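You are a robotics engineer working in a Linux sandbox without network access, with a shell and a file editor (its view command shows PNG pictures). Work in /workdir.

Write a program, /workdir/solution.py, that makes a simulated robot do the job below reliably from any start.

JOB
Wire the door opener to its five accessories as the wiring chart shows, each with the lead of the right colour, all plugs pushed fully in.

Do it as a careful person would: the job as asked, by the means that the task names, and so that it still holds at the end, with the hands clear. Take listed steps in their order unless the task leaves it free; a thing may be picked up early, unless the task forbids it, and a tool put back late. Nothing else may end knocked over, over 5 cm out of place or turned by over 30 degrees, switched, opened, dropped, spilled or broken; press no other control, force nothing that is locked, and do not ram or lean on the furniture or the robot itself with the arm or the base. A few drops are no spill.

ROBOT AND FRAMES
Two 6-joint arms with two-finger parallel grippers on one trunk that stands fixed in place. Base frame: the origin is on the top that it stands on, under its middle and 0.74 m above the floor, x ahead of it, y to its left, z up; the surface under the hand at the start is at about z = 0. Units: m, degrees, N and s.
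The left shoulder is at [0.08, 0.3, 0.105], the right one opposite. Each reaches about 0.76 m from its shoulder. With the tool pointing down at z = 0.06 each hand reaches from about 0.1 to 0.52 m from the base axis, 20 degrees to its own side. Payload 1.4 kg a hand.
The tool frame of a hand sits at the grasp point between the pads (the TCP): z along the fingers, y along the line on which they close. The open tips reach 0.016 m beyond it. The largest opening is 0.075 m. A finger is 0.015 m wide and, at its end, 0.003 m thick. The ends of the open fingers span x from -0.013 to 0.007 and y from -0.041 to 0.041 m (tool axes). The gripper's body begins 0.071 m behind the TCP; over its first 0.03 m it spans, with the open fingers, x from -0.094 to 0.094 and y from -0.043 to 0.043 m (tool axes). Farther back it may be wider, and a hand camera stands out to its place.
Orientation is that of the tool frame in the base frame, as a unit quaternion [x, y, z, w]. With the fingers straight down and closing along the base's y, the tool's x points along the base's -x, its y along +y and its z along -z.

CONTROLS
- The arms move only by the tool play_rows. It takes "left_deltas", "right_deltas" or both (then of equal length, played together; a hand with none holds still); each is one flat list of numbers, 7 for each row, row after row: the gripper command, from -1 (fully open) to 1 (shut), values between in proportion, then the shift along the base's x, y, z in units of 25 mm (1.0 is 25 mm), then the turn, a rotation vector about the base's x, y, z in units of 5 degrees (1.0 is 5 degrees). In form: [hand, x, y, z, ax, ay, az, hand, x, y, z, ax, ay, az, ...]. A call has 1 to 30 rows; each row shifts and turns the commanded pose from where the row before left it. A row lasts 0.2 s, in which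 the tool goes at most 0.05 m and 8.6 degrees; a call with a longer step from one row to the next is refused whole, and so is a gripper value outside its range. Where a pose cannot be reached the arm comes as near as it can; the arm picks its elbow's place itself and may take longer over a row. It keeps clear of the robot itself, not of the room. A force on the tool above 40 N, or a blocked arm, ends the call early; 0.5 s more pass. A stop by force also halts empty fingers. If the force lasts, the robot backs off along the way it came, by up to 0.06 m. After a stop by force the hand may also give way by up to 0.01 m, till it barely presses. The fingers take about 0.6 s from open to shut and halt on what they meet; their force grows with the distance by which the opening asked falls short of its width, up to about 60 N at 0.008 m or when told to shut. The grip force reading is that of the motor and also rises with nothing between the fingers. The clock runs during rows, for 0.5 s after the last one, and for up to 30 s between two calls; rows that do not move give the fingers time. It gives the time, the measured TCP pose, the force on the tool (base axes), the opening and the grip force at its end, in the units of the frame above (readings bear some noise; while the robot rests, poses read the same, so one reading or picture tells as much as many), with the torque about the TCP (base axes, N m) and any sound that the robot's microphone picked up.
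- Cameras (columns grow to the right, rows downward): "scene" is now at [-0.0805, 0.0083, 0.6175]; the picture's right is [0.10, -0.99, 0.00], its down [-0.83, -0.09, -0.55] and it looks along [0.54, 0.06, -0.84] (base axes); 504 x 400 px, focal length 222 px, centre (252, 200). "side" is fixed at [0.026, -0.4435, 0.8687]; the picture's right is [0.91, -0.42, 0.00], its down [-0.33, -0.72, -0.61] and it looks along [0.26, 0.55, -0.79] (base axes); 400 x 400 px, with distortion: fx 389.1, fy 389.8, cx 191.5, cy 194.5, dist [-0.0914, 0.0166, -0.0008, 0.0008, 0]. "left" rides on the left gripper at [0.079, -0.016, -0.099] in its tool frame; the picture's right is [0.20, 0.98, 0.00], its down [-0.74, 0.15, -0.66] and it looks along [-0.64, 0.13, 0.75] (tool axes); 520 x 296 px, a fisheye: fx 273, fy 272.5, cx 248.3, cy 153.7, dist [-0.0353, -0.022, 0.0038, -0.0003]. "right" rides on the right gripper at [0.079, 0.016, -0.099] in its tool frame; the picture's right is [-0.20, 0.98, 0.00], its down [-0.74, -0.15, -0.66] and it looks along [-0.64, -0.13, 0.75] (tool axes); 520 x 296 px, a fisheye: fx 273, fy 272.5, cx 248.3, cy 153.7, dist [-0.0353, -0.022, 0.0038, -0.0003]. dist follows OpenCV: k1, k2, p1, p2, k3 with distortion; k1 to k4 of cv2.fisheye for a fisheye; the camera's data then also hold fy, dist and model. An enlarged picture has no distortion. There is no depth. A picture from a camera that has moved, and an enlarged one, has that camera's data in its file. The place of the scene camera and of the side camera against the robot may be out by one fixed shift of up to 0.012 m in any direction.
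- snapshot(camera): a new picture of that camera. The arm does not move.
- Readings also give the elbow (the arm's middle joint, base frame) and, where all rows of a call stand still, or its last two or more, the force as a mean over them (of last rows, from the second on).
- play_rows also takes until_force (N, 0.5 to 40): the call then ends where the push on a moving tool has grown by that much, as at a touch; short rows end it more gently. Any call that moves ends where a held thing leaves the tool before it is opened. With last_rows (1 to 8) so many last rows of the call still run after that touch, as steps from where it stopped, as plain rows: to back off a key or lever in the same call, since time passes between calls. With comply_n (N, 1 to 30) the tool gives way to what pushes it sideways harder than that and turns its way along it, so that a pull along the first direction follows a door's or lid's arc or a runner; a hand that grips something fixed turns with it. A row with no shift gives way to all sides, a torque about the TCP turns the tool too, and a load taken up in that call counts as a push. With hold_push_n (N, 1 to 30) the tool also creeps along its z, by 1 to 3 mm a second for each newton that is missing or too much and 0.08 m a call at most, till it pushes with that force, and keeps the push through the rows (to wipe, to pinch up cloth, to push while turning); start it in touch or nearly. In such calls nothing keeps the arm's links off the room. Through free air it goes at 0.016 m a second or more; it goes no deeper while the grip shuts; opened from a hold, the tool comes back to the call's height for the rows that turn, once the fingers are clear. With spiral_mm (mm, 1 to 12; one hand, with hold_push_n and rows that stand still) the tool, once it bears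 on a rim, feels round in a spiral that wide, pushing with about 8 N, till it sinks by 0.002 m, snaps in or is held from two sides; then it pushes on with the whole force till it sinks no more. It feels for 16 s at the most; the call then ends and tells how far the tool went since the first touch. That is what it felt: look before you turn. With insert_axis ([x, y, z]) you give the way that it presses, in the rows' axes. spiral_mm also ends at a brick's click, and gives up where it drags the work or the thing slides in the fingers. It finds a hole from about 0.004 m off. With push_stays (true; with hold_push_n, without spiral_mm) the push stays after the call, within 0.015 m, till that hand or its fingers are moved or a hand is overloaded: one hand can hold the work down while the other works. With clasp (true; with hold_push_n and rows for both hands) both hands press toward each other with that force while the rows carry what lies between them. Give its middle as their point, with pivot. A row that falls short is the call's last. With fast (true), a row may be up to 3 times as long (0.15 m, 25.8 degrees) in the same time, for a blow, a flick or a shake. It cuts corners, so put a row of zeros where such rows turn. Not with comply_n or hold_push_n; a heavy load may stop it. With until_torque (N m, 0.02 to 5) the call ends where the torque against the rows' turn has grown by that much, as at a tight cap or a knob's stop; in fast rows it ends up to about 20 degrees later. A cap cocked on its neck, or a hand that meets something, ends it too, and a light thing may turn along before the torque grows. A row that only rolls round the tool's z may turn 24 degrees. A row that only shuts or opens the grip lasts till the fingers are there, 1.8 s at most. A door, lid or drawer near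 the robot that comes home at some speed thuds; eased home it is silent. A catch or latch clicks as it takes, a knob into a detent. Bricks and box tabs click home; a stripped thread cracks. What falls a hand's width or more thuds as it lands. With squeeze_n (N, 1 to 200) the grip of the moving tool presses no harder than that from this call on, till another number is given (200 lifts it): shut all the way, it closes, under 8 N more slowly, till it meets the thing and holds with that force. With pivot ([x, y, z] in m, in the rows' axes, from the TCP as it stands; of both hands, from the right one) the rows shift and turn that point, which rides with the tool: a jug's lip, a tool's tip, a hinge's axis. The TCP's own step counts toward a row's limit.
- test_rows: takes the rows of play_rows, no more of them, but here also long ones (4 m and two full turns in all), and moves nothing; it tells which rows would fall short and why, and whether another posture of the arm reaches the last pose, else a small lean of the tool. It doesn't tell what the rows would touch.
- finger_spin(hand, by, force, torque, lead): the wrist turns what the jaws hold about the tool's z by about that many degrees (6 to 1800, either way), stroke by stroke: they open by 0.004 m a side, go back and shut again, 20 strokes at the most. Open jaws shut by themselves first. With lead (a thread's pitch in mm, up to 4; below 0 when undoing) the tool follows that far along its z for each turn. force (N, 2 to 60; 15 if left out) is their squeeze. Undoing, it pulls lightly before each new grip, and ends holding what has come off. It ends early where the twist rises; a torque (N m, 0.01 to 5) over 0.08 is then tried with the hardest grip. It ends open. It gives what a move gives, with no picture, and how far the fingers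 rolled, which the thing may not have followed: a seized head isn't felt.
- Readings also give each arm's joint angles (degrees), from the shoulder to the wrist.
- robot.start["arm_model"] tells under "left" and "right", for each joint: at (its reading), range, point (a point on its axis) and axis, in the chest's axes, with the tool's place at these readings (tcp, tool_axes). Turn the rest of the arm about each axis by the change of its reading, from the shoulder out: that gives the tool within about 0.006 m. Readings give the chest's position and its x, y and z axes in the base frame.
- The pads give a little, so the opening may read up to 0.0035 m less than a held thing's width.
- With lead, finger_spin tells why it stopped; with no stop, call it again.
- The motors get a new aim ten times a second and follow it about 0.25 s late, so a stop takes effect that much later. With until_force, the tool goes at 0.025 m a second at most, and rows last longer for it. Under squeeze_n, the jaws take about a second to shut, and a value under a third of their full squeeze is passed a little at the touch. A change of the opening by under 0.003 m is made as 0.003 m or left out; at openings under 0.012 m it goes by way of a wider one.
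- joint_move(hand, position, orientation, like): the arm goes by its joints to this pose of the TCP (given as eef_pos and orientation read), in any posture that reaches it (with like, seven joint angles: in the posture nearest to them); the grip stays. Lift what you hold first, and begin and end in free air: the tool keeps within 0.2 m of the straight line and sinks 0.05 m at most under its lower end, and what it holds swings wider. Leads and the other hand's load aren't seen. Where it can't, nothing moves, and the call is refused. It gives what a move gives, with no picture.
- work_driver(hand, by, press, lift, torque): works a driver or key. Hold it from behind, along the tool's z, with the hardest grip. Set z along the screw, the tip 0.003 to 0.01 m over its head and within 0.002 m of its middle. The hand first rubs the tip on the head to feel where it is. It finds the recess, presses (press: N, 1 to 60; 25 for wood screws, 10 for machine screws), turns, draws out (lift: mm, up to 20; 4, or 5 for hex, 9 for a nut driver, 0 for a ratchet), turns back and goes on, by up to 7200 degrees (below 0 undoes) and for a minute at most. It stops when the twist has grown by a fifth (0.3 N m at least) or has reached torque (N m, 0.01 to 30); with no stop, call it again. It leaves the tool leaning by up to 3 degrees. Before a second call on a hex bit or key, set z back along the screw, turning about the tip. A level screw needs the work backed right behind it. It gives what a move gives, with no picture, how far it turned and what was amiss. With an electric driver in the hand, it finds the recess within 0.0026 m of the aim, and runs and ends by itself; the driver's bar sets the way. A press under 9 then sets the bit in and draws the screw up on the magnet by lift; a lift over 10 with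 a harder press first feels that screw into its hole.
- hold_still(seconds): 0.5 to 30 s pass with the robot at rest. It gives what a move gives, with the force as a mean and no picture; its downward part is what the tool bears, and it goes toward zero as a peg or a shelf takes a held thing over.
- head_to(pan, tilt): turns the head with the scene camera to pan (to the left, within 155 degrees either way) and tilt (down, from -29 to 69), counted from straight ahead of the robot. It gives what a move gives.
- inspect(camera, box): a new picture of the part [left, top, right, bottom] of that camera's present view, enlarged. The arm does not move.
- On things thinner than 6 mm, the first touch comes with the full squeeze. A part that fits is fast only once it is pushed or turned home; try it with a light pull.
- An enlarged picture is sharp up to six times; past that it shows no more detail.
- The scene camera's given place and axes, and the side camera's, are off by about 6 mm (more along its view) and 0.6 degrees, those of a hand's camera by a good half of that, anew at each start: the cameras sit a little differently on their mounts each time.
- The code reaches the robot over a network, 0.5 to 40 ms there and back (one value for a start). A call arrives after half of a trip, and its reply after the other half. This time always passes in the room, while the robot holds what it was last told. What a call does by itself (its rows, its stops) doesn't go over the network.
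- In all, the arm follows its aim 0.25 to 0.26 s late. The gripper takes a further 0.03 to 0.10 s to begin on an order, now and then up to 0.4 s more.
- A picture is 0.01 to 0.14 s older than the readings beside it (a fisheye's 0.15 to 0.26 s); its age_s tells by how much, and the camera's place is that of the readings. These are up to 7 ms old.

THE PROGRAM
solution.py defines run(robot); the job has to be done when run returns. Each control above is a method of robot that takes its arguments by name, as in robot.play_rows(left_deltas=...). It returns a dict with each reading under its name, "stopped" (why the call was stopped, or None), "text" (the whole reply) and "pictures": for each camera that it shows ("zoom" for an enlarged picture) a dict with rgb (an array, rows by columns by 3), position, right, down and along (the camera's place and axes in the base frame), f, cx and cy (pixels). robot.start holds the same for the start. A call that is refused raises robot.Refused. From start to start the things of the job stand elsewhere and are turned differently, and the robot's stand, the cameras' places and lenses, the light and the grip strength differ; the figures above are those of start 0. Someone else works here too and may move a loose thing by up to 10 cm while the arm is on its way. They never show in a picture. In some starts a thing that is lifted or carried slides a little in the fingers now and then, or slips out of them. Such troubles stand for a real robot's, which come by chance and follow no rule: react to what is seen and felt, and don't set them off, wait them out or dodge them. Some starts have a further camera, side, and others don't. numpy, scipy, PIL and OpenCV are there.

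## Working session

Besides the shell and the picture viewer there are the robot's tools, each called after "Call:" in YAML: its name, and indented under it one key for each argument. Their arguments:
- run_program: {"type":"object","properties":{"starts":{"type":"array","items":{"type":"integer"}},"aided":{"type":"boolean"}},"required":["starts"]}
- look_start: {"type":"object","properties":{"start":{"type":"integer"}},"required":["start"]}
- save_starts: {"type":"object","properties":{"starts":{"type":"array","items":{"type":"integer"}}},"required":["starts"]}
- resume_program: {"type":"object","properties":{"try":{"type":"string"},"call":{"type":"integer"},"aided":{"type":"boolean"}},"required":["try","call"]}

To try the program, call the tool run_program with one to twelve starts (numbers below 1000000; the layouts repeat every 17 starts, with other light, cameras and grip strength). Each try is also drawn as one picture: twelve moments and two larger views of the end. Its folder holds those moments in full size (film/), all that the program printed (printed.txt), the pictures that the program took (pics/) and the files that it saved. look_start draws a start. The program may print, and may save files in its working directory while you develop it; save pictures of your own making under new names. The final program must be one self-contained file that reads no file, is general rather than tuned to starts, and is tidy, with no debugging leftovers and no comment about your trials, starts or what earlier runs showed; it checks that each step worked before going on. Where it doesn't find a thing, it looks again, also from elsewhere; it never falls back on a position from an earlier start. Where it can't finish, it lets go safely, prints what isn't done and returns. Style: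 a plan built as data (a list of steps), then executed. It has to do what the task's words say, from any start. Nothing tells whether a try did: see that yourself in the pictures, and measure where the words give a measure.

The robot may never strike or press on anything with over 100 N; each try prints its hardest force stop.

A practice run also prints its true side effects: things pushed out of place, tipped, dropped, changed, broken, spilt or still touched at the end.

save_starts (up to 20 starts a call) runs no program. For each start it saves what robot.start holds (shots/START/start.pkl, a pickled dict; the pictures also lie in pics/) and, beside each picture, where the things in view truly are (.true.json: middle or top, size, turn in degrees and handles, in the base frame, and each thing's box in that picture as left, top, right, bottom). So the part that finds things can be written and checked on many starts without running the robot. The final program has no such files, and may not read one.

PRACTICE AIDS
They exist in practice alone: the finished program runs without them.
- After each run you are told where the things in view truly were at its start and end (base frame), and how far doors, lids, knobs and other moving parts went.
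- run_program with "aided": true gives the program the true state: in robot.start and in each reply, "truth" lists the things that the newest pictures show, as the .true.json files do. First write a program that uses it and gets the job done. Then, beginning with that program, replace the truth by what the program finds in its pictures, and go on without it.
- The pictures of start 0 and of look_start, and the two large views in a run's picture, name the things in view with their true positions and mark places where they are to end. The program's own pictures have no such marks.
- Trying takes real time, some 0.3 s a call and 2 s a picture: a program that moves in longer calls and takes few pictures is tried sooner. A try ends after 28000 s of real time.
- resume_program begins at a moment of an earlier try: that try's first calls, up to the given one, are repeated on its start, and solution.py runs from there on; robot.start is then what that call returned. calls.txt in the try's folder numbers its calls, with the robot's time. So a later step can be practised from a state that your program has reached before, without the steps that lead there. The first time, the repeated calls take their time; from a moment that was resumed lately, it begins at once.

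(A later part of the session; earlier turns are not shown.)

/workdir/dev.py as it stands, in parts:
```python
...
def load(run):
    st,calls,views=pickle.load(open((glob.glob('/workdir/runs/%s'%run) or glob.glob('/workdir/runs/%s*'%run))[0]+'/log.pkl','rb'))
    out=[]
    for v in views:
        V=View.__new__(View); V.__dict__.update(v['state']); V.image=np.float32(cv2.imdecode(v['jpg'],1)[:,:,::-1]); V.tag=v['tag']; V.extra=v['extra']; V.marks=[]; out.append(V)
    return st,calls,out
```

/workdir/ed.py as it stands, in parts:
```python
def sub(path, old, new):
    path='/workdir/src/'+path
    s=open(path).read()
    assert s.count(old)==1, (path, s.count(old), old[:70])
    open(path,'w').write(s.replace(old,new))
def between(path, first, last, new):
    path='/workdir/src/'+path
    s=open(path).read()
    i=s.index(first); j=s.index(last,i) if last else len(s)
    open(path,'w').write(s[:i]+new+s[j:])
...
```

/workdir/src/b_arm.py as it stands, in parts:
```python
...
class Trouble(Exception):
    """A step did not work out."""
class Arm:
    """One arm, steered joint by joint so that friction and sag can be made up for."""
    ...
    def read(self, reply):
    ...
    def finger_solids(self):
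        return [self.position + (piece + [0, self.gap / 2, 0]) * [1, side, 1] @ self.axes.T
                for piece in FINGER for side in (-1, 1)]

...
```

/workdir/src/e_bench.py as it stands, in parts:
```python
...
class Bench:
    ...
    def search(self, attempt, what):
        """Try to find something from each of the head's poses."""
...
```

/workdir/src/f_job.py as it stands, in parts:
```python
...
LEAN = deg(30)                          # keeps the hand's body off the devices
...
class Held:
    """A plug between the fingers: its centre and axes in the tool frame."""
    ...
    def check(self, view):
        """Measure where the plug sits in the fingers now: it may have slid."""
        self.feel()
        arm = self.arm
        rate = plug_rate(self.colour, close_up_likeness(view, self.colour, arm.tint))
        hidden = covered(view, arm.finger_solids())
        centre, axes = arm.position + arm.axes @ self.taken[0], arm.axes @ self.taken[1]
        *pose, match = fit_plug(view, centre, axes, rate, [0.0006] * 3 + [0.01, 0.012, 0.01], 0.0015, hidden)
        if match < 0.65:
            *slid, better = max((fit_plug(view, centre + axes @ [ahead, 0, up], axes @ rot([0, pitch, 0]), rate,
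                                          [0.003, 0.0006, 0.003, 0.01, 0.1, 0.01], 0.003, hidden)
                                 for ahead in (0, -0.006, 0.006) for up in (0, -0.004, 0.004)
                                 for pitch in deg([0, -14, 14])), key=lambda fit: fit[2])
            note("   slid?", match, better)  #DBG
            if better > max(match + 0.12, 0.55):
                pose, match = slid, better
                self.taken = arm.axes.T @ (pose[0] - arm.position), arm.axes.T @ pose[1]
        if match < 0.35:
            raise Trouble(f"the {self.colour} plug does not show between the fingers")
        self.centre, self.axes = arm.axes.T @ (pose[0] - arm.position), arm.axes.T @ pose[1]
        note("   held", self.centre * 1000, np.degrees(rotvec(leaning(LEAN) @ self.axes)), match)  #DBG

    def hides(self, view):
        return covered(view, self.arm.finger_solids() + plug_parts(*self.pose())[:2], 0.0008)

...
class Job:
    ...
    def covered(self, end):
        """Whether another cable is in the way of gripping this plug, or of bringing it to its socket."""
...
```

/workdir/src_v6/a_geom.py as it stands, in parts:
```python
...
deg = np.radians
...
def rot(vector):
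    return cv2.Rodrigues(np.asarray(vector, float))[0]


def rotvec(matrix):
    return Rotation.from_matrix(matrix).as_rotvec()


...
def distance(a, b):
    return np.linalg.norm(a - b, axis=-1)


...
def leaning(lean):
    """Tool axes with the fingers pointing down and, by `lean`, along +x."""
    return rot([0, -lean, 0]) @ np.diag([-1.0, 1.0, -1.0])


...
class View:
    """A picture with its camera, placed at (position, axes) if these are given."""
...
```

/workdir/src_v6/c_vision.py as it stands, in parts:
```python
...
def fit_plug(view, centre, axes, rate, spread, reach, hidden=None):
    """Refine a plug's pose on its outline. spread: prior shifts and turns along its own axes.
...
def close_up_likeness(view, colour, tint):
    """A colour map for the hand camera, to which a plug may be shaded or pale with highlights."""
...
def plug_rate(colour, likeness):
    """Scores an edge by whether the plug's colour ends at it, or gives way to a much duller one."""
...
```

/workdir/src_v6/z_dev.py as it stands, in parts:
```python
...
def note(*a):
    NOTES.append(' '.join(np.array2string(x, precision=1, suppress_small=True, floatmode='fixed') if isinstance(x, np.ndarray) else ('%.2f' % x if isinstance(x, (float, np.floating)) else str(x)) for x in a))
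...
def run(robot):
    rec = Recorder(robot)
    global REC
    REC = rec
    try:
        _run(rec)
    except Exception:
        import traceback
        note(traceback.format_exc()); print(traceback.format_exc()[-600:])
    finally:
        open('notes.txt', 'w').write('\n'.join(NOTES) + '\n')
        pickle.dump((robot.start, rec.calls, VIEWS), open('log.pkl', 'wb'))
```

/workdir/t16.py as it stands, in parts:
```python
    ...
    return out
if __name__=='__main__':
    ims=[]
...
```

```bash
cd /workdir && cat > e22.py <<'EOF'
import glob,re,sys
for f in sorted(glob.glob('runs/02[6-9]*/notes.txt')+glob.glob('runs/03*/notes.txt')):
    L=open(f).read().split('\n'); col=''
    for i,l in enumerate(L):
        if l.startswith('-- connect') or l.startswith('-- shift'): col=l.split()[2]
        if 'slid?' in l:
            a,b=map(float,l.split()[1:3])
            prev=[x for x in L[max(0,i-12):i] if x.startswith('   held') or x.startswith('grip')]
            print(f.split('/')[1],col,L[i-1].strip()[:28].ljust(28),a,b,'ACC' if b>max(a+.12,.55) else '   ',L[i+1].strip()[:50],'| prev',prev[-1].strip()[:50] if prev else '')
EOF
python3 e22.py | awk '{print}' | cut -c1-210 > /tmp/o.txt; wc -l /tmp/o.txt; grep -c ACC /tmp/o.txt; grep ACC /tmp/o.txt
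```

```text
21 /tmp/o.txt
19
027_start26 purple [view 100] aim KEYPAD        0.1 0.81 ACC held [-8.8  0.0 17.1] [-0.0 -1.8 -0.0] 0.81 | prev grip 14.00 [-6.6  0.0 18.1] [ 0.0 -1.7  0.0] err [
027_start27 red [view 22] aim WALL BUTTON    0.25 0.86 ACC held [-7.7 -0.3 17.6] [-0.2  1.5 -0.1] 0.86 | prev held [-8.5 -0.5 18.7] [-0.2  1.0 -0.2] 0.86
027_start29 white [view 63] aim BEAM RECEIVER  0.42 0.9 ACC held [-3.8 -0.0 17.8] [-0.5  2.0  0.2] 0.90 | prev grip 14.20 [-7.4 -0.0 19.6] [0.0 0.7 0.0] err [ 1.
027_start31 yellow [view 146] aim BEAM SENDER   0.58 0.78 ACC held [-12.4   1.0  24.0] [0.2 5.3 0.2] 0.78 | prev held [-8.5  0.3 21.0] [-0.2 -0.4  0.5] 0.67
027_start32 yellow [view 165] aim port 2        0.17 0.88 ACC held [-12.0  -0.4  19.7] [ 0.4  2.9 -0.0] 0.88 | prev grip 14.00 [-7.1  0.0 20.3] [0.0 0.6 0.0] err [ 1.
027_start32 yellow [view 166] aim port 2        0.64 0.92 ACC held [-15.3  -0.3  21.2] [ 0.6 10.2  0.5] 0.92 | prev held [-12.0  -0.4  19.7] [ 0.4  2.9 -0.0] 0.88
028_start37 white [view 188] aim BEAM RECEIVER 0.52 0.91 ACC held [-10.2   0.8  29.7] [ 0.0 21.7 -0.2] 0.91 | prev grip 14.00 [-5.7  0.0 19.1] [0.0 1.8 0.0] err [-0.
028_start37 white [view 217] aim BEAM RECEIVER 0.55 0.86 ACC held [-8.5  0.3 19.6] [0.3 1.3 0.2] 0.86 | prev grip 13.60 [-9.7  0.0 17.0] [  0.0 -11.1   0.0] er
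029_start39 orange [view 207] aim BACKUP BATTER 0.25 0.86 ACC held [-7.2  0.4 13.5] [ 0.1  1.1 -0.2] 0.86 | prev grip 14.10 [-7.7  0.0 17.9] [ 0.0 -0.6  0.0] err [
029_start65 orange [view 197] aim port 6        0.2 0.81 ACC held [-9.2 -0.1 17.0] [-0.1 -1.3 -0.0] 0.81 | prev held [-9.2 -0.1 16.9] [-0.0 -1.0  0.0] 0.67
029_start65 purple [view 218] aim port 5        0.13 0.91 ACC held [-6.3  0.2 15.7] [0.0 2.5 0.3] 0.91 | prev held [-8.6 -0.3 18.8] [0.3 0.6 0.0] 0.76
029_start66 orange [view 91] aim BACKUP BATTERY 0.17 0.86 ACC held [-6.2  0.4 14.2] [-0.2  0.4 -0.1] 0.86 | prev grip 14.30 [-6.8 -0.0 19.0] [ 0.0 -2.1  0.0] err [
030_start56 orange [view 262] aim port 6        0.2 0.76 ACC held [-10.7  -0.5  19.3] [-0.1 -5.2  0.2] 0.76 | prev 
030_start68 white [view 252] aim port 1        0.55 0.96 ACC held [-1.6 -0.8 12.7] [-0.1 12.7  0.1] 0.96 | prev held [-8.3  0.0 19.2] [ 0.1  0.1 -0.2] 0.92
030_start68 white [view 280] aim port 1        0.58 0.89 ACC held [-15.1   0.1  27.4] [ 0.1 18.0 -0.1] 0.89 | prev held [-7.9 -0.1 18.6] [ 0.1 -0.0 -0.2] 0.83
031_start41 white [view 188] aim port 1        0.52 0.79 ACC held [-14.8  -0.2  23.0] [-0.0  9.8  0.2] 0.79 | prev held [-8.0  0.3 18.0] [-0.1 -0.7  0.0] 0.86
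031_start43 orange [view 198] aim BACKUP BATTER 0.11 0.87 ACC held [-2.9  0.1 18.5] [0.1 2.1 0.1] 0.87 | prev grip 14.10 [-6.6 -0.0 17.9] [0.0 0.4 0.0] err [-0.
031_start50 white [view 185] aim BEAM RECEIVER 0.36 0.96 ACC held [-6.2  0.3 18.7] [0.0 8.1 0.3] 0.96 | prev held [-8.5  0.4 19.3] [ 0.3 -2.3  0.4] 0.95
031_start50 white [view 200] aim BEAM RECEIVER 0.48 0.96 ACC held [-6.3  0.2 19.2] [0.3 0.2 0.4] 0.96 | prev grip 13.90 [-9.0 -0.0 19.4] [ 0.0 -0.6  0.0] err [
```

```bash
cd /workdir && cat src/b_arm.py; cat sv.py; cat dev.py
```

```text
# ---------------------------------------------------------------- arms

JOINTS = [0, 1, 3, 4, 5, 6]
STIFFNESS = np.array([80.0, 80.0, 80.0, 10.0, 10.0, 10.0])    # N m / rad
FRICTION_LAG = deg([0.35, 0.9, 0.85, 0.62, 0.38, 0.43])        # how far a joint trails its aim
WRIST_TORQUE = 4.8                                             # N m that the wrist can bear
FULL_OPENING = 0.075
OPEN, SHUT = -1.0, 1.0                                         # the gripper's commands
FINGERTIP = np.array([0.0058, 0.0, 0.016])                     # the fingers' ends, in the tool frame
FINGER = np.array([[[6, 0, 16], [4, 3, 16], [-13, 0, 8], [7, 0.7, -8], [-23, 0, -8], [4, 8, -8]],
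                   [[7, 4, -50], [-48, 3, -50], [4, 28, -50], [7, 0.7, -8], [-23, 0, -8], [4, 8, -8]]]) / 1000
FOLDED = deg([-62, 156])                                       # shoulder and elbow, before the arm meets itself
RAISED = deg([0, 15, 75, 65, 90, 0])
PARKED = deg([-85, 15, 75, 60, 90, 0])


class Trouble(Exception):
    """A step did not work out."""


class Arm:
    """One arm, steered joint by joint so that friction and sag can be made up for."""

    def __init__(self, robot, side):
        self.robot, self.side = robot, side
        start = robot.start
        model = start["arm_model"][side]
        chest = np.array(start["chest position"])
        self.zero = deg(np.array(model["at"])[JOINTS])
        self.limits = deg(np.array(model["range"])[JOINTS])
        self.points = np.array(model["point"])[JOINTS] + chest
        self.joint_axes = unit(np.array(model["axis"])[JOINTS])
        self.tcp0 = np.array(model["tcp"]) + chest
        self.axes0 = Rotation.from_matrix(np.array(model["tool_axes"]).T).as_matrix()
        self.lens = View(start["pictures"][side])
        self.camera_at = self.axes0.T @ (self.lens.position - self.tcp0)
        self.camera_axes = self.axes0.T @ self.lens.axes
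        self.outward = 1.0 if side == "left" else -1.0
        self.peek = np.array([-0.026, -0.005 * self.outward, -0.004])   # a pin here leaves its socket in view
        self.tint = np.ones(3)
        self.grip = OPEN
        self.snapped = False
        self.read(start)
        self.aim = self.q.copy()
        self.lag = np.array([-FRICTION_LAG, FRICTION_LAG])

    @property
    def parked(self):
        return np.abs(self.q - PARKED).max() < deg(8)

    def forward(self, q):
        """Tool position, tool axes and Jacobian at these joint angles."""
        turn, shift, axes, points = np.eye(3), np.zeros(3), [], []
        for point, axis, angle in zip(self.points, self.joint_axes, q - self.zero):
            axes.append(turn @ axis)
            points.append(turn @ point + shift)
            step = rot(axis * angle)
            shift = shift + turn @ (point - step @ point)
            turn = turn @ step
        tcp = turn @ self.tcp0 + shift
        axes = np.array(axes)
        return tcp, turn @ self.axes0, np.vstack([np.cross(axes, tcp - np.array(points)).T, axes.T])

    def inverse(self, position, axes, q):
        """Joint angles near q that give this pose, or None."""
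        q = q.copy()
        for _ in range(40):
            p, r, jacobian = self.forward(q)
            error = np.r_[position - p, rotvec(axes @ r.T)]
            if np.abs(error).max() < 1e-6:
                return q
            step = np.linalg.solve(jacobian.T @ jacobian + 1e-5 * np.eye(6), jacobian.T @ error)
            q += step * min(1.0, 0.35 / np.abs(step).max())
        return None

    def solve(self, position, axes):
        """A comfortable posture for this pose, or None."""
        wrist = position - 0.2 * axes[:, 2] - self.points[0]
        q = self.inverse(position, axes, np.r_[-self.outward * yaw_of(wrist), deg([10, 110, 40, 90, 0])])
        if q is None:
            return None
        q[5] = wrap(q[5])
        return q if self.margin(q) > deg(5) else None

    def margin(self, q):
        """The least angle by which a joint could still turn on."""
        return min((q - self.limits[:, 0]).min(), (self.limits[:, 1] - q).min(),
                   q[1] - FOLDED[0] + deg(5), FOLDED[1] + deg(5) - q[2], q[2] - deg(30))

    def raised(self, q, height):
        """The posture straight above this one. Near the arm's foot, and far out, the hand has to swing for it."""
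        position, axes, _ = self.forward(q)
        rise = UP * over(height - position[2])
        options = (self.inverse(position + rise, rot(np.cross(UP, axes[:, 2]) * share) @ axes, q)
                   for share in (0, 0.35, 0.7, 1.0, 1.5))
        options = itertools.chain(options, [self.shifted(q, rise)])
        return next((above for above in options if above is not None and self.margin(above) > deg(4)), q)

    def shifted(self, q, shift, point=np.zeros(3)):
        """Joint angles that shift a point of the tool while the slack wrist joints stay put."""
        q = q.copy()
        p, r, _ = self.forward(q)
        goal = p + r @ point + shift
        for _ in range(6):
            p, r, jacobian = self.forward(q)
            lever = jacobian[:3, :3] + np.cross(jacobian[3:, :3].T, r @ point).T
            q[:3] += np.linalg.solve(lever, goal - p - r @ point)
        return q

    def read(self, reply):
        q = deg(np.array(reply[self.side + "_joint angles"])[JOINTS])
        p, _, jacobian = self.forward(q)
        gain = jacobian[:3].T @ np.linalg.inv(jacobian[:3] @ jacobian[:3].T + 0.003 * np.eye(3))
        self.q = q + gain @ (np.array(reply[self.side + "_eef_pos"]) - p)
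        self.position, self.axes, self.jacobian = self.forward(self.q)
        self.gap = reply[self.side + "_finger_gap"]
        self.snapped |= "snap" in reply.get("text", "")
        self.force = np.array(reply[self.side + "_ft_force"])  #DBG
        self.reply = reply  #DBG

    def steps(self, aims):
        """The shifts and turns, in the units of the rows, that lead through these joint aims."""
        poses = [self.forward(q)[:2] for q in [self.aim, *aims]]
        return [np.r_[(p1 - p0) / 0.025, rotvec(r1 @ r0.T) / deg(5)] for (p0, r0), (p1, r1) in zip(poses, poses[1:])]

    def send(self, control, steps):
        try:
            return control(**{self.side + "_deltas": [float(x) for step in steps for x in (self.grip, *step)]})
        except self.robot.Refused as refusal:
            raise Trouble(f"a move of the {self.side} arm was refused: {refusal}") from refusal

    def admits(self, path):
        """Whether the arm would get along this joint path without meeting itself. Nothing moves."""
        picked = np.array(path)[np.unique(np.linspace(0, len(path) - 1, 30).round().astype(int))]
        return "would fall short" not in self.send(self.robot.test_rows, self.steps(picked))["text"]

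    def play(self, aims, still=1):
        """Run through these joint aims, one row each. False if the arm was stopped."""
        rows = []
        for step in self.steps(aims):
            parts = int(max(np.linalg.norm(step[:3]) / 1.9, np.linalg.norm(step[3:]) / 1.65)) + 1
            rows += [step / parts] * parts
        rows += [np.zeros(6)] * still
        for first in range(0, len(rows), 30):
            reply = self.send(self.robot.play_rows, rows[first:first + 30])
            self.read(reply)
            if reply["stopped"] or "out of reach" in reply["text"]:
                note("STOP", self.side, reply["stopped"], self.position * 1000, self.force, "out of reach" in reply["text"])  #DBG
                self.aim = self.q.copy()
                return False
        if len(aims):
            self.aim = aims[-1].copy()
        return True

    def jump(self, q):
        """Go to a posture by an absolute order, so that the aim is known exactly from here on."""
        position, axes, _ = self.forward(q)
        like = np.insert(np.degrees(q), 2, 0.0)
        with contextlib.suppress(self.robot.Refused):
            self.read(self.robot.joint_move(hand=self.side, position=position.tolist(), like=like.tolist(),
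                                            orientation=Rotation.from_matrix(axes).as_quat().tolist()))
            self.aim = q.copy()
            self.lag = np.array([-FRICTION_LAG, FRICTION_LAG])
            note("jump", np.degrees(self.q - q))  #DBG

    def follow(self, path, still=1):
        """Move along a path of joint angles, leading each joint by its friction lag."""
        start, lead, anchor, aims = self.q.copy(), self.aim - self.q, self.q.copy(), []
        way = np.zeros(6, int)
        for q in path:
            moves = np.abs(q - anchor) > deg(0.04)
            way = np.where(moves, np.sign(q - anchor), way).astype(int)
            anchor = np.where(moves, q, anchor)
            lead = np.where(way > 0, self.lag[1], np.where(way < 0, self.lag[0], lead))
            aims.append(anchor + lead)
        if not self.play(aims, still):
            return False
        for joint in np.nonzero(way)[0]:
            end = int(way[joint] > 0)
            change = np.clip(self.aim[joint] - self.q[joint] - self.lag[end, joint], -deg(0.4), deg(0.4))
            self.lag[end, joint] += 0.7 * change
            if abs(self.q[joint] - start[joint]) > deg(2):
                self.lag[1 - end, joint] += 0.35 * change
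        self.lag = np.clip(self.lag, [-3 * FRICTION_LAG, -FRICTION_LAG], [FRICTION_LAG, 3 * FRICTION_LAG])
        return True

    def between(self, postures, step):
        """Joint path through these postures, in rows of about `step` metres."""
        if any(q is None for q in postures):
            raise Trouble(f"out of the {self.side} arm's reach")
        path = []
        for q0, q1 in zip([self.q] + postures, postures):
            (p0, r0, _), (p1, r1, _) = self.forward(q0), self.forward(q1)
            turn = max(np.abs(q1 - q0).max(), np.linalg.norm(rotvec(r1 @ r0.T)))
            rows = int(max(np.linalg.norm(p1 - p0) / step, turn / deg(6))) + 1
            path += list(np.linspace(q0, q1, rows + 1)[1:])
        return path

    def move(self, path, still=2):
        within_limits = path is not None and min(map(self.margin, path)) > min(self.margin(self.q), 0) - deg(1)
        if not (within_limits and self.follow(path, still)):
            raise Trouble(f"the {self.side} arm could not make its move")

    def tow(self, path, check=lambda: None):
        """Move along a path with a cable in tow, but stop if that holds the hand back."""
        if path is None:
            raise Trouble(f"the {self.side} arm cannot take the lead there")
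        for part in np.array_split(path, (len(path) + 1) // 2):
            self.move(part, 1)
            note("   haul", self.position * 1000, (self.forward(part[-1])[0] - self.position) * 1000, self.gap * 1000)  #DBG
            check()
            if distance(self.forward(part[-1])[0], self.position) > 0.017:
                raise Trouble("the lead is caught")

    def shift(self, shift, point=np.zeros(3), tolerance=0.0005, tries=3):
        """Shift a point of the tool by a small, exact amount."""
        goal = self.position + self.axes @ point + shift
        for _ in range(tries):
            self.move(self.between([self.shifted(self.q, shift, point)], 0.008), 1)
            shift = goal - self.position - self.axes @ point
            note("   shift left", shift * 1000)  #DBG
            if np.linalg.norm(shift) < tolerance:
                break

    def line(self, poses, q=None, step=0.03):
        """Joint path along straight lines through these poses, or None if out of reach."""
        q = self.q if q is None else q
        p0, r0, _ = self.forward(q)
        path = []
        for p1, r1 in poses:
            turn = rotvec(r1 @ r0.T)
            rows = int(max(np.linalg.norm(p1 - p0) / step, np.linalg.norm(turn) / deg(7))) + 1
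            for t in np.arange(1, rows + 1) / rows:
                q = self.inverse(p0 + (p1 - p0) * t, rot(turn * t) @ r0, q)
                if q is None or self.margin(q) < deg(2):
                    return None
                path.append(q)
            p0, r0 = p1, r1
        return path

    def push(self, rest, force, point):
        """Press a point of the tool with this force, by winding the soft joints up from the posture `rest`.

        Where the wrist would be overtaxed, a downward part takes the load off it."""
        _, axes, jacobian = self.forward(rest)
        lever = jacobian[:3] + np.cross(jacobian[3:].T, axes @ point).T
        excess = over(abs(lever[:, 3] @ force) - WRIST_TORQUE)
        force = force - UP * min(excess / abs(lever[2, 3]), 0.5 * np.linalg.norm(force))
        self.play(np.linspace(self.aim, rest + lever.T @ force / STIFFNESS, 4)[1:], 2)

    def holds_fast(self):
        """A light tug with the wrist: does what the fingers hold stay where it is?"""
        before = self.q.copy()
        self.play([before + deg([0, 0, 0, 2.5, 0, 0])], 2)
        moved = self.q[3] - before[3]
        note("   tug", np.degrees(self.q - before))  #DBG
        self.play([before], 0)
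        return moved < deg(0.55)

    def relax(self):
        """Stop pressing."""
        self.play(np.linspace(self.aim, self.q, 5)[1:], 1)
        self.play([self.q], 1)

    def fingers(self, gap, rows=3):
        """Ask for this opening; with no rows it is taken up during the next move."""
        self.grip = float(np.clip(1 - 2 * gap / FULL_OPENING, OPEN, SHUT))
        self.play([], rows)

    def finger_solids(self):
        return [self.position + (piece + [0, self.gap / 2, 0]) * [1, side, 1] @ self.axes.T
                for piece in FINGER for side in (-1, 1)]

    def look(self, points, half):
        """The hand camera's view of `half` metres around these points, in the arm's own reckoning."""
        lens, points = self.lens, np.atleast_2d(points)
        lens.position, lens.axes = self.position + self.axes @ self.camera_at, self.axes @ self.camera_axes
        uv = lens.project(points)
        reach = np.clip(np.ptp(uv, axis=0).max() / 2 + half * lens.pixels_per_m(points[0]), 44, 147)
        uv = np.clip((uv.min(0) + uv.max(0)) / 2, reach, lens.size - reach)
        reply = self.robot.inspect(camera=self.side, box=[int(round(x)) for x in np.r_[uv - reach, uv + reach]])
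        self.snapped |= "snap" in reply["text"]
        return View(reply["pictures"]["zoom"], lens.position, lens.axes)
import sys,pickle,re
from mont import *
run=sys.argv[1] if '/' in sys.argv[1] else 'runs/'+sys.argv[1]
st,calls,views=pickle.load(open(run+'/log.pkl','rb'))
sel=[]
for a in sys.argv[2:]:
    if re.fullmatch(r'\d+-\d+',a): x,y=map(int,a.split('-')); sel+=range(x,min(y+1,len(views)))
    elif a.isdigit(): sel.append(int(a))
    else: sel+=[i for i,v in enumerate(views) if a in v['tag']]
ims=[]
for k in sel:
    v=views[k]; i=cv2.imdecode(v['jpg'],1)
    for uv,ok,seen in v['state'].get('marks',[]):
        for p,o,s in zip(uv,ok,seen):
            if s and np.isfinite(p).all(): cv2.circle(i,tuple(np.round(p*8).astype(int)),10,(0,255,0) if o else (255,0,255),-1,cv2.LINE_AA,3)
    cv2.putText(i,f"{k} {v['tag']}",(5,20),0,0.6,(0,255,255),2); ims.append(i)
cols=min(len(ims),3 if len(ims)<=6 else 4 if len(ims)<=16 else 6)
M=mont(ims,cols); f=min(1,1600/M.shape[1])
cv2.imwrite('v/a.png',cv2.resize(M,None,fx=f,fy=f,interpolation=cv2.INTER_AREA)); print(len(views))
import pickle, numpy as np, cv2, glob, sys
for f in sorted(glob.glob('/workdir/src/[a-w]_*.py')): exec(compile(open(f).read(),f,'exec'))
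np.set_printoptions(precision=2,suppress=True,linewidth=200)
def note(*a): pass
def keep(*a,**k): pass
def load(run):
    st,calls,views=pickle.load(open((glob.glob('/workdir/runs/%s'%run) or glob.glob('/workdir/runs/%s*'%run))[0]+'/log.pkl','rb'))
    out=[]
    for v in views:
        V=View.__new__(View); V.__dict__.update(v['state']); V.image=np.float32(cv2.imdecode(v['jpg'],1)[:,:,::-1]); V.tag=v['tag']; V.extra=v['extra']; V.marks=[]; out.append(V)
    return st,calls,out
```

```bash
cd /workdir && cat > e23.py <<'EOF'
from dev import *
import re,types,os
def nums(s): return np.array([float(x) for x in re.findall(r'-?\d+\.\d*',s)])
def sequences(run):
    st,calls,views=load(run)
    L=open('runs/%s/notes.txt'%run).read().split('\n')
    robot=types.SimpleNamespace(start=st)
    arms={s:Arm(robot,s) for s in ('left','right')}
    seqs=[];cur=None;colour=side=None
    for l in L:
        if l.startswith('mount'):
            s=l.split()[1]; arms[s].camera_at=arms[s].camera_at+nums(l)/1000
        if l.startswith('-- connect'): colour=l.split()[2]; side=l.split()[-1]
        if l.startswith('grip'):
            n=nums(l); cur=dict(colour=colour,arm=arms.get(side),gap=n[0]/1000,centre=n[1:4]/1000,axes=leaning(LEAN).T@rot(deg(n[4:7])),views=[],run=run); seqs.append(cur)
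        m=re.match(r'\s+\[view (\d+)\] aim',l)
        if m: cur['views'].append((int(m.group(1)),views[int(m.group(1))]))
    return [s for s in seqs if s['views']]
def replay(s,check):
    arm=s['arm']; h=Held.__new__(Held); h.arm=arm; h.colour=s['colour']; h.centre,h.axes=s['centre'],s['axes']; h.taken=h.centre,h.axes
    arm.gap=s['gap']; out=[]
    for k,v in s['views']:
        arm.axes=v.axes@arm.camera_axes.T; arm.position=v.position-arm.axes@arm.camera_at; arm.tint=v.extra['tint']
        try: r=check(h,v)
        except Trouble as t: r='TROUBLE'
        out.append((k,r,h.centre*1000,np.degrees(rotvec(leaning(LEAN)@h.axes))[1],h.tip*1000))
    return out
if __name__=='__main__':
    runs=[r.split('/')[1] for r in sorted(glob.glob('runs/02[7-9]*')+glob.glob('runs/03*'))]
    S=[]
    for r in runs:
        for s in sequences(r):
            for k,v in s['views']: v.image=np.uint8(v.image)
            S.append(s)
        print(r,len(S),flush=True)
    for s in S:
        s['arm']=types.SimpleNamespace(camera_at=s['arm'].camera_at,camera_axes=s['arm'].camera_axes)
        s['views']=[(k,dict({a:b for a,b in v.__dict__.items() if a!='image'},jpg=cv2.imencode('.jpg',v.image,[1,97])[1])) for k,v in s['views']]
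    pickle.dump(S,open('/tmp/seqs.pkl','wb'))
EOF
sed -i 's/for k,v in s\[.views.\]: v.image=np.uint8(v.image)/s["arm"]=types.SimpleNamespace(camera_at=s["arm"].camera_at,camera_axes=s["arm"].camera_axes); s["views"]=[(k,dict({a:b for a,b in v.__dict__.items() if a!="image"},jpg=cv2.imencode(".jpg",np.uint8(v.image),[1,97])[1])) for k,v in s["views"]]/' e23.py
python3 - <<'EOF'
s=open('/workdir/e23.py').read()
a=s.index("    for s in S:\n        s['arm']"); b=s.index("    pickle.dump")
open('/workdir/e23.py','w').write(s[:a]+s[b:])
EOF
time python3 e23.py | tail -3
```

```text
031_start44 308
031_start46 318
031_start50 329
real	0m32.373s
user	0m21.710s
sys	0m10.252s
```

```bash
cd /workdir && cat > e24.py <<'EOF'
from e23 import *
import sys
S=pickle.load(open('/tmp/seqs.pkl','rb'))
def inflate(s):
    s=dict(s); a=Arm.__new__(Arm); a.camera_at,a.camera_axes=s['arm'].camera_at,s['arm'].camera_axes; s['arm']=a; vs=[]
    for k,d in s['views']:
        V=View.__new__(View); V.__dict__.update(d); V.image=np.float32(cv2.imdecode(d['jpg'],1)); vs.append((k,V))
    s['views']=vs; return s
def make(variant):
    def check(self,view):
        arm=self.arm
        rate = plug_rate(self.colour, close_up_likeness(view, self.colour, arm.tint))
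        hidden = covered(view, arm.finger_solids())
        centre, axes = arm.position + arm.axes @ self.taken[0], arm.axes @ self.taken[1]
        *pose, match = fit_plug(view, centre, axes, rate, [0.0006] * 3 + [0.01, 0.012, 0.01], 0.0015, hidden)
        first=match; tag=''
        if match<0.65:
            if variant=='A':
                *slid, better = max((fit_plug(view, centre + axes @ [ahead, 0, up], axes @ rot([0, pitch, 0]), rate,[0.003, 0.0006, 0.003, 0.01, 0.1, 0.01], 0.003, hidden)
                                 for ahead in (0, -0.006, 0.006) for up in (0, -0.004, 0.004) for pitch in deg([0, -14, 14])), key=lambda fit: fit[2])
            if variant=='B':
                fits=[fit_plug(view, centre + axes @ [ahead, 0, up], axes @ rot([0, pitch, 0]), rate,[0.003, 0.0006, 0.003, 0.01, 0.015, 0.01], 0.003, hidden)
                                 for ahead in (0, -0.006, 0.006) for up in (0, -0.004, 0.004) for pitch in deg([0, -14, 14])]
                *slid,better=max(((c,a,m-1.5*np.linalg.norm(rotvec(axes.T@a))-20*distance(c,centre)) for c,a,m in fits),key=lambda f:f[2])
            if better > max(match + 0.12, 0.55):
                pose, match = slid, better; tag='SLID'
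                self.taken = arm.axes.T @ (pose[0] - arm.position), arm.axes.T @ pose[1]
        if match<0.35: raise Trouble()
        self.centre, self.axes = arm.axes.T @ (pose[0] - arm.position), arm.axes.T @ pose[1]
        return '%.2f %.2f %s'%(first,match,tag)
    return check
if __name__=='__main__':
  for s in S:
    s=inflate(s)
    A=replay(s,make('A'))
    if any(float(r[1].split()[0])<0.65 if r[1]!='TROUBLE' else True for r in A):
        B=replay(s,make('B'))
        print(s['run'],s['colour'],'grip',s['centre']*1000,'%.1f'%np.degrees(rotvec(leaning(LEAN)@s['axes']))[1])
        for a,b in zip(A,B): print('   %d  A %-15s %s %5.1f   B %-15s %s %5.1f'%(a[0],a[1],a[2].round(1),a[3],b[1],b[2].round(1),b[3]))
EOF
time python3 e24.py
```

```text
027_start26 purple grip [-6.6  0.  18.1] -1.7
   100  A 0.23 0.82 SLID  [-11.4  -0.6  20.6]  -4.1   B 0.23 0.76 SLID  [-8.7  0.1 17. ]  -1.8
   101  A 0.81 0.81       [-11.4  -0.6  20.7]  -3.8   B 0.81 0.81       [-8.7  0.1 17.1]  -1.5
   102  A 0.81 0.81       [-11.3  -0.6  20.5]  -4.3   B 0.81 0.81       [-8.6  0.1 16.9]  -2.0
027_start27 red grip [-6.4  0.  20.1] 0.7
   21  A 0.12 0.86 SLID  [-8.4 -0.4 18.5]   1.2   B 0.12 0.80 SLID  [-8.7 -0.5 19. ]   0.9
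   22  A 0.82 0.82       [-8.3 -0.4 18.5]   0.9   B 0.82 0.82       [-8.6 -0.4 19. ]   0.6
   23  A 0.86 0.86       [-8.3 -0.4 18.6]   0.8   B 0.86 0.86       [-8.6 -0.5 19.1]   0.5
027_start29 white grip [-7.4 -0.  19.6] 0.7
   63  A 0.44 0.90 SLID  [-3.7 -0.1 17.7]   2.1   B 0.44 0.80 SLID  [-4.2  0.  18.3]   1.6
   64  A 0.93 0.93       [-3.7 -0.1 17.6]   2.1   B 0.97 0.97       [-4.2 -0.  18.3]   1.6
   65  A 0.83 0.83       [-3.7 -0.  17.9]   1.3   B 0.76 0.76       [-3.9  0.  18.2]   1.0
027_start31 yellow grip [-11.3  -0.   21.8] -3.3
   116  A 0.59 0.59       [-12.    1.1  20.3]  -4.7   B 0.59 0.59       [-12.    1.1  20.3]  -4.7
   117  A 0.80 0.80       [-11.9   1.   20.2]  -5.2   B 0.80 0.80       [-11.9   1.   20.2]  -5.2
   118  A 0.80 0.80       [-11.8   1.   20.2]  -5.3   B 0.80 0.80       [-11.8   1.   20.2]  -5.3
   119  A 0.80 0.80       [-11.9   0.9  20.2]  -5.3   B 0.80 0.80       [-11.9   0.9  20.2]  -5.3
   120  A 0.75 0.75       [-11.9   1.   20.2]  -5.2   B 0.75 0.75       [-11.9   1.   20.2]  -5.2
   121  A 0.81 0.81       [-11.8   0.8  20.2]  -5.4   B 0.81 0.81       [-11.8   0.8  20.2]  -5.4
027_start31 yellow grip [-8.   0.  20.7] -1.6
   143  A 0.75 0.75       [-8.6  0.4 20.9]  -0.4   B 0.75 0.75       [-8.6  0.4 20.9]  -0.4
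   144  A 0.65 0.65       [-8.   0.3 20.7]  -1.6   B 0.65 0.65       [-8.   0.3 20.7]  -1.6
   145  A 0.67 0.67       [-8.5  0.3 21. ]  -0.4   B 0.67 0.67       [-8.5  0.3 21. ]  -0.4
   146  A 0.58 0.78 SLID  [-12.4   1.   24. ]   5.2   B 0.58 0.58       [-8.   0.3 20.7]  -1.6
   147  A 0.73 0.73       [-12.5   1.   24.1]   5.2   B 0.58 0.58       [-8.   0.3 20.7]  -1.6
   148  A 0.86 0.86       [-12.2   1.   24. ]   4.4   B 0.58 0.58       [-8.1  0.3 20.8]  -1.6
   149  A 0.86 0.86       [-12.2   0.9  24.1]   4.6   B 0.58 0.58       [-7.9  0.2 20.7]  -1.6
027_start32 yellow grip [-7.1  0.  20.3] 0.6
   165  A 0.17 0.88 SLID  [-12.1  -0.4  19.7]   2.9   B 0.17 0.72 SLID  [-13.3  -0.1  21.4]   1.9
   166  A 0.64 0.96 SLID  [-15.4  -0.3  21.3]  10.1   B 0.64 0.64       [-13.3   0.   21.3]   2.0
   167  A 0.87 0.87       [-15.3  -0.4  21.4]   9.3   B 0.68 0.68       [-13.3   0.   21.3]   1.9
   168  A 0.83 0.83       [-15.2  -0.3  21.4]   9.5   B 0.68 0.68       [-13.3  -0.   21.4]   1.9
028_start37 white grip [-5.7  0.  19.1] 1.8
   188  A 0.54 0.95 SLID  [-1.  -0.3 11.5]  12.9   B 0.54 0.87 SLID  [-7.5  0.1 18.2]   1.8
   189  A 0.81 0.81       [-1.  -0.4 11.3]  12.2   B 0.91 0.91       [-7.5  0.1 18.2]   1.7
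028_start37 white grip [-9.7  0.  17. ] -11.1
   217  A 0.38 0.86 SLID  [-8.6  0.2 19.7]   1.3   B 0.38 0.61 SLID  [-7.5  0.  15. ] -10.5
   218  A 0.82 0.82       [-8.6  0.2 19.7]   1.4   B 0.42 0.42       [-7.6 -0.  15.3] -10.1
029_start39 orange grip [-7.7  0.  17.9] -0.6
   207  A 0.10 0.86 SLID  [-7.2  0.5 13.5]   1.1   B 0.10 0.75 SLID  [-9.6 -0.1 16.6]  -0.6
   208  A 0.86 0.86       [-7.2  0.5 13.5]   1.2   B 0.80 0.80       [-9.6 -0.2 16.6]  -0.6
   209  A 0.86 0.86       [-7.2  0.5 13.6]   1.2   B 0.85 0.85       [-9.5 -0.1 16.6]  -0.6
029_start65 white grip [-6.4  0.  19.5] 1.8
   105  A 0.90 0.90       [-5.1  0.  20.4]   1.9   B 0.90 0.90       [-5.1  0.  20.4]   1.9
   106  A 0.73 0.73       [-6.2 -0.3 19.9]   1.1   B 0.73 0.73       [-6.2 -0.3 19.9]   1.1
   107  A 0.93 0.93       [-5.1  0.  20.4]   1.9   B 0.93 0.93       [-5.1  0.  20.4]   1.9
   108  A 0.56 0.93 SLID  [-4.4  0.1 19.4]   2.2   B 0.56 0.81 SLID  [-4.9  0.2 20. ]   1.7
   109  A 0.93 0.93       [-4.7 -0.  19.7]   2.2   B 0.97 0.97       [-5.1  0.1 20.2]   1.9
   110  A 0.93 0.93       [-4.8 -0.  19.8]   2.3   B 0.93 0.93       [-5.   0.  20.2]   2.0
   111  A 0.93 0.93       [-4.8 -0.  19.9]   2.2   B 0.90 0.90       [-5.   0.  20.2]   1.9
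029_start65 orange grip [-7.4  0.  18.2] -1.1
   196  A 0.67 0.67       [-9.3 -0.1 16.9]  -1.0   B 0.67 0.67       [-9.3 -0.1 16.9]  -1.0
   197  A 0.24 0.81 SLID  [-9.4 -0.1 17.2]  -1.5   B 0.24 0.76 SLID  [-8.9  0.  16.5]  -1.0
   198  A 0.81 0.81       [-9.4 -0.1 17.2]  -1.4   B 0.81 0.81       [-8.9  0.  16.5]  -1.0
029_start65 purple grip [-6.6 -0.  20.1] 0.3
   217  A 0.76 0.76       [-8.6 -0.3 18.7]   0.6   B 0.76 0.76       [-8.6 -0.3 18.7]   0.6
   218  A 0.17 0.91 SLID  [-6.3  0.2 15.8]   2.5   B 0.17 0.81 SLID  [-8.3 -0.3 18.6]   0.6
   219  A 0.82 0.82       [-6.3  0.2 15.7]   2.3   B 0.82 0.82       [-8.4 -0.3 18.6]   0.7
029_start66 orange grip [-6.8 -0.  19. ] -2.1
   91  A 0.22 0.86 SLID  [-5.5  0.5 13.2]   1.0   B 0.22 0.75 SLID  [-9.  -0.4 18. ]  -2.1
   92  A 0.86 0.86       [-5.4  0.6 13.2]   0.7   B 0.81 0.81       [-8.9 -0.3 17.9]  -2.5
   93  A 0.86 0.86       [-5.4  0.6 13.2]   0.6   B 0.86 0.86       [-8.9 -0.3 17.9]  -2.5
030_start68 white grip [-7.1  0.  20.1] 0.4
   251  A 0.92 0.92       [-8.3  0.  19.2]   0.1   B 0.92 0.92       [-8.3  0.  19.2]   0.1
   252  A 0.59 0.92 SLID  [-5.1  0.1 17.4]  10.1   B 0.59 0.59       [-6.6 -0.1 20.4]   0.7
030_start68 white grip [-6.9 -0.  19.4] 0.4
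   279  A 0.83 0.83       [-7.9 -0.1 18.6]  -0.0   B 0.83 0.83       [-7.9 -0.1 18.6]  -0.0
   280  A 0.62 0.92 SLID  [-5.9  0.  18.6]   9.8   B 0.62 0.62       [-7.7  0.1 19.2]   1.0
031_start43 orange grip [-6.6 -0.  17.9] 0.4
   198  A 0.11 0.87 SLID  [-2.9  0.1 18.5]   2.1   B 0.11 0.77 SLID  [-3.5  0.  19.3]   1.5
   199  A 0.87 0.87       [-2.9  0.1 18.5]   2.0   B 0.91 0.91       [-3.1  0.  18.9]   1.7
   200  A 0.91 0.91       [-2.8  0.1 18.5]   2.1   B 0.91 0.91       [-3.3 -0.  19.2]   1.6
031_start50 white grip [-9.8 -0.  18.7] -2.1
   184  A 0.95 0.95       [-8.5  0.4 19.3]  -2.3   B 0.95 0.95       [-8.5  0.4 19.3]  -2.3
   185  A 0.36 0.96 SLID  [-6.   0.2 18.6]   8.2   B 0.36 0.87 SLID  [-8.6  0.4 19.5]  -2.2
031_start50 white grip [-9.  -0.  19.4] -0.6
   200  A 0.44 0.96 SLID  [-7.3 -0.3 15.5]  15.9   B 0.44 0.86 SLID  [-7.3  0.3 20.6]  -1.0
   201  A 0.83 0.83       [-7.3 -0.2 15.5]  15.9   B 0.88 0.88       [-7.1  0.3 20.6]  -1.1
   202  A 0.94 0.94       [-7.1  0.9 15.4]  15.5   B 0.89 0.89       [-7.2  0.3 20.6]  -0.8
real	0m50.766s
user	0m45.555s
sys	0m5.721s
```

```bash
cd /workdir && cp -r src src_v7 && cat > p5.py <<'EOF'
from ed import *
between(F, "        if match < 0.65:\n            *slid", "        if match < 0.35:", '''        if match < 0.65:
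            *slid, better = self.search(view, centre, axes, rate, hidden)
            note("   slid?", match, better)  #DBG
            if better > max(match + 0.12, 0.5):
                pose, match = slid, better
                self.taken = arm.axes.T @ (pose[0] - arm.position), arm.axes.T @ pose[1]
''')
sub(F, '''    def hides(self, view):''', '''    def search(self, view, centre, axes, rate, hidden):
        """Where the plug has slid from this pose. Little of its outline shows, so the least change is preferred."""
        fits, square = [], self.arm.axes @ leaning(LEAN).T
        for ahead, up, pitch in itertools.product((0, -0.006, 0.006), (0, -0.004, 0.004), deg([0, -14, 14])):
            moved, turned, match = fit_plug(view, centre + axes @ [ahead, 0, up], axes @ rot([0, pitch, 0]), rate,
                                            [0.003, 0.0006, 0.003, 0.01, 0.015, 0.01], 0.003, hidden)
            turn = min(np.linalg.norm(rotvec(usual.T @ turned)) for usual in (axes, square))
            fits.append((moved, turned, match - 1.2 * turn - 20 * distance(moved, centre)))
        return max(fits, key=lambda fit: fit[2])

    def hides(self, view):''')
EOF
cat ed.py; python3 p5.py && ./mk.sh && sed -n 72,108p src/f_job.py
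```

```text
def sub(path, old, new):
    path='/workdir/src/'+path
    s=open(path).read()
    assert s.count(old)==1, (path, s.count(old), old[:70])
    open(path,'w').write(s.replace(old,new))
def between(path, first, last, new):
    path='/workdir/src/'+path
    s=open(path).read()
    i=s.index(first); j=s.index(last,i) if last else len(s)
    open(path,'w').write(s[:i]+new+s[j:])
A,B,C,D,E,F,Z='a_geom.py b_arm.py c_vision.py d_text.py e_bench.py f_job.py z_dev.py'.split()
        """The tool pose that brings the plug to this pose."""
        tool = plug.axes @ self.axes.T
        return plug.centre - tool @ self.centre, tool

    def feel(self):
        if self.arm.gap < 0.0125:
            raise Trouble(f"the {self.colour} plug slipped out of the fingers")

    def check(self, view):
        """Measure where the plug sits in the fingers now: it may have slid."""
        self.feel()
        arm = self.arm
        rate = plug_rate(self.colour, close_up_likeness(view, self.colour, arm.tint))
        hidden = covered(view, arm.finger_solids())
        centre, axes = arm.position + arm.axes @ self.taken[0], arm.axes @ self.taken[1]
        *pose, match = fit_plug(view, centre, axes, rate, [0.0006] * 3 + [0.01, 0.012, 0.01], 0.0015, hidden)
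        if match < 0.65:
            *slid, better = self.search(view, centre, axes, rate, hidden)
            note("   slid?", match, better)  #DBG
            if better > max(match + 0.12, 0.5):
                pose, match = slid, better
                self.taken = arm.axes.T @ (pose[0] - arm.position), arm.axes.T @ pose[1]
        if match < 0.35:
            raise Trouble(f"the {self.colour} plug does not show between the fingers")
        self.centre, self.axes = arm.axes.T @ (pose[0] - arm.position), arm.axes.T @ pose[1]
        note("   held", self.centre * 1000, np.degrees(rotvec(leaning(LEAN) @ self.axes)), match)  #DBG

    def search(self, view, centre, axes, rate, hidden):
        """Where the plug has slid from this pose. Little of its outline shows, so the least change is preferred."""
        fits, square = [], self.arm.axes @ leaning(LEAN).T
        for ahead, up, pitch in itertools.product((0, -0.006, 0.006), (0, -0.004, 0.004), deg([0, -14, 14])):
            moved, turned, match = fit_plug(view, centre + axes @ [ahead, 0, up], axes @ rot([0, pitch, 0]), rate,
                                            [0.003, 0.0006, 0.003, 0.01, 0.015, 0.01], 0.003, hidden)
            turn = min(np.linalg.norm(rotvec(usual.T @ turned)) for usual in (axes, square))
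            fits.append((moved, turned, match - 1.2 * turn - 20 * distance(moved, centre)))
        return max(fits, key=lambda fit: fit[2])
```

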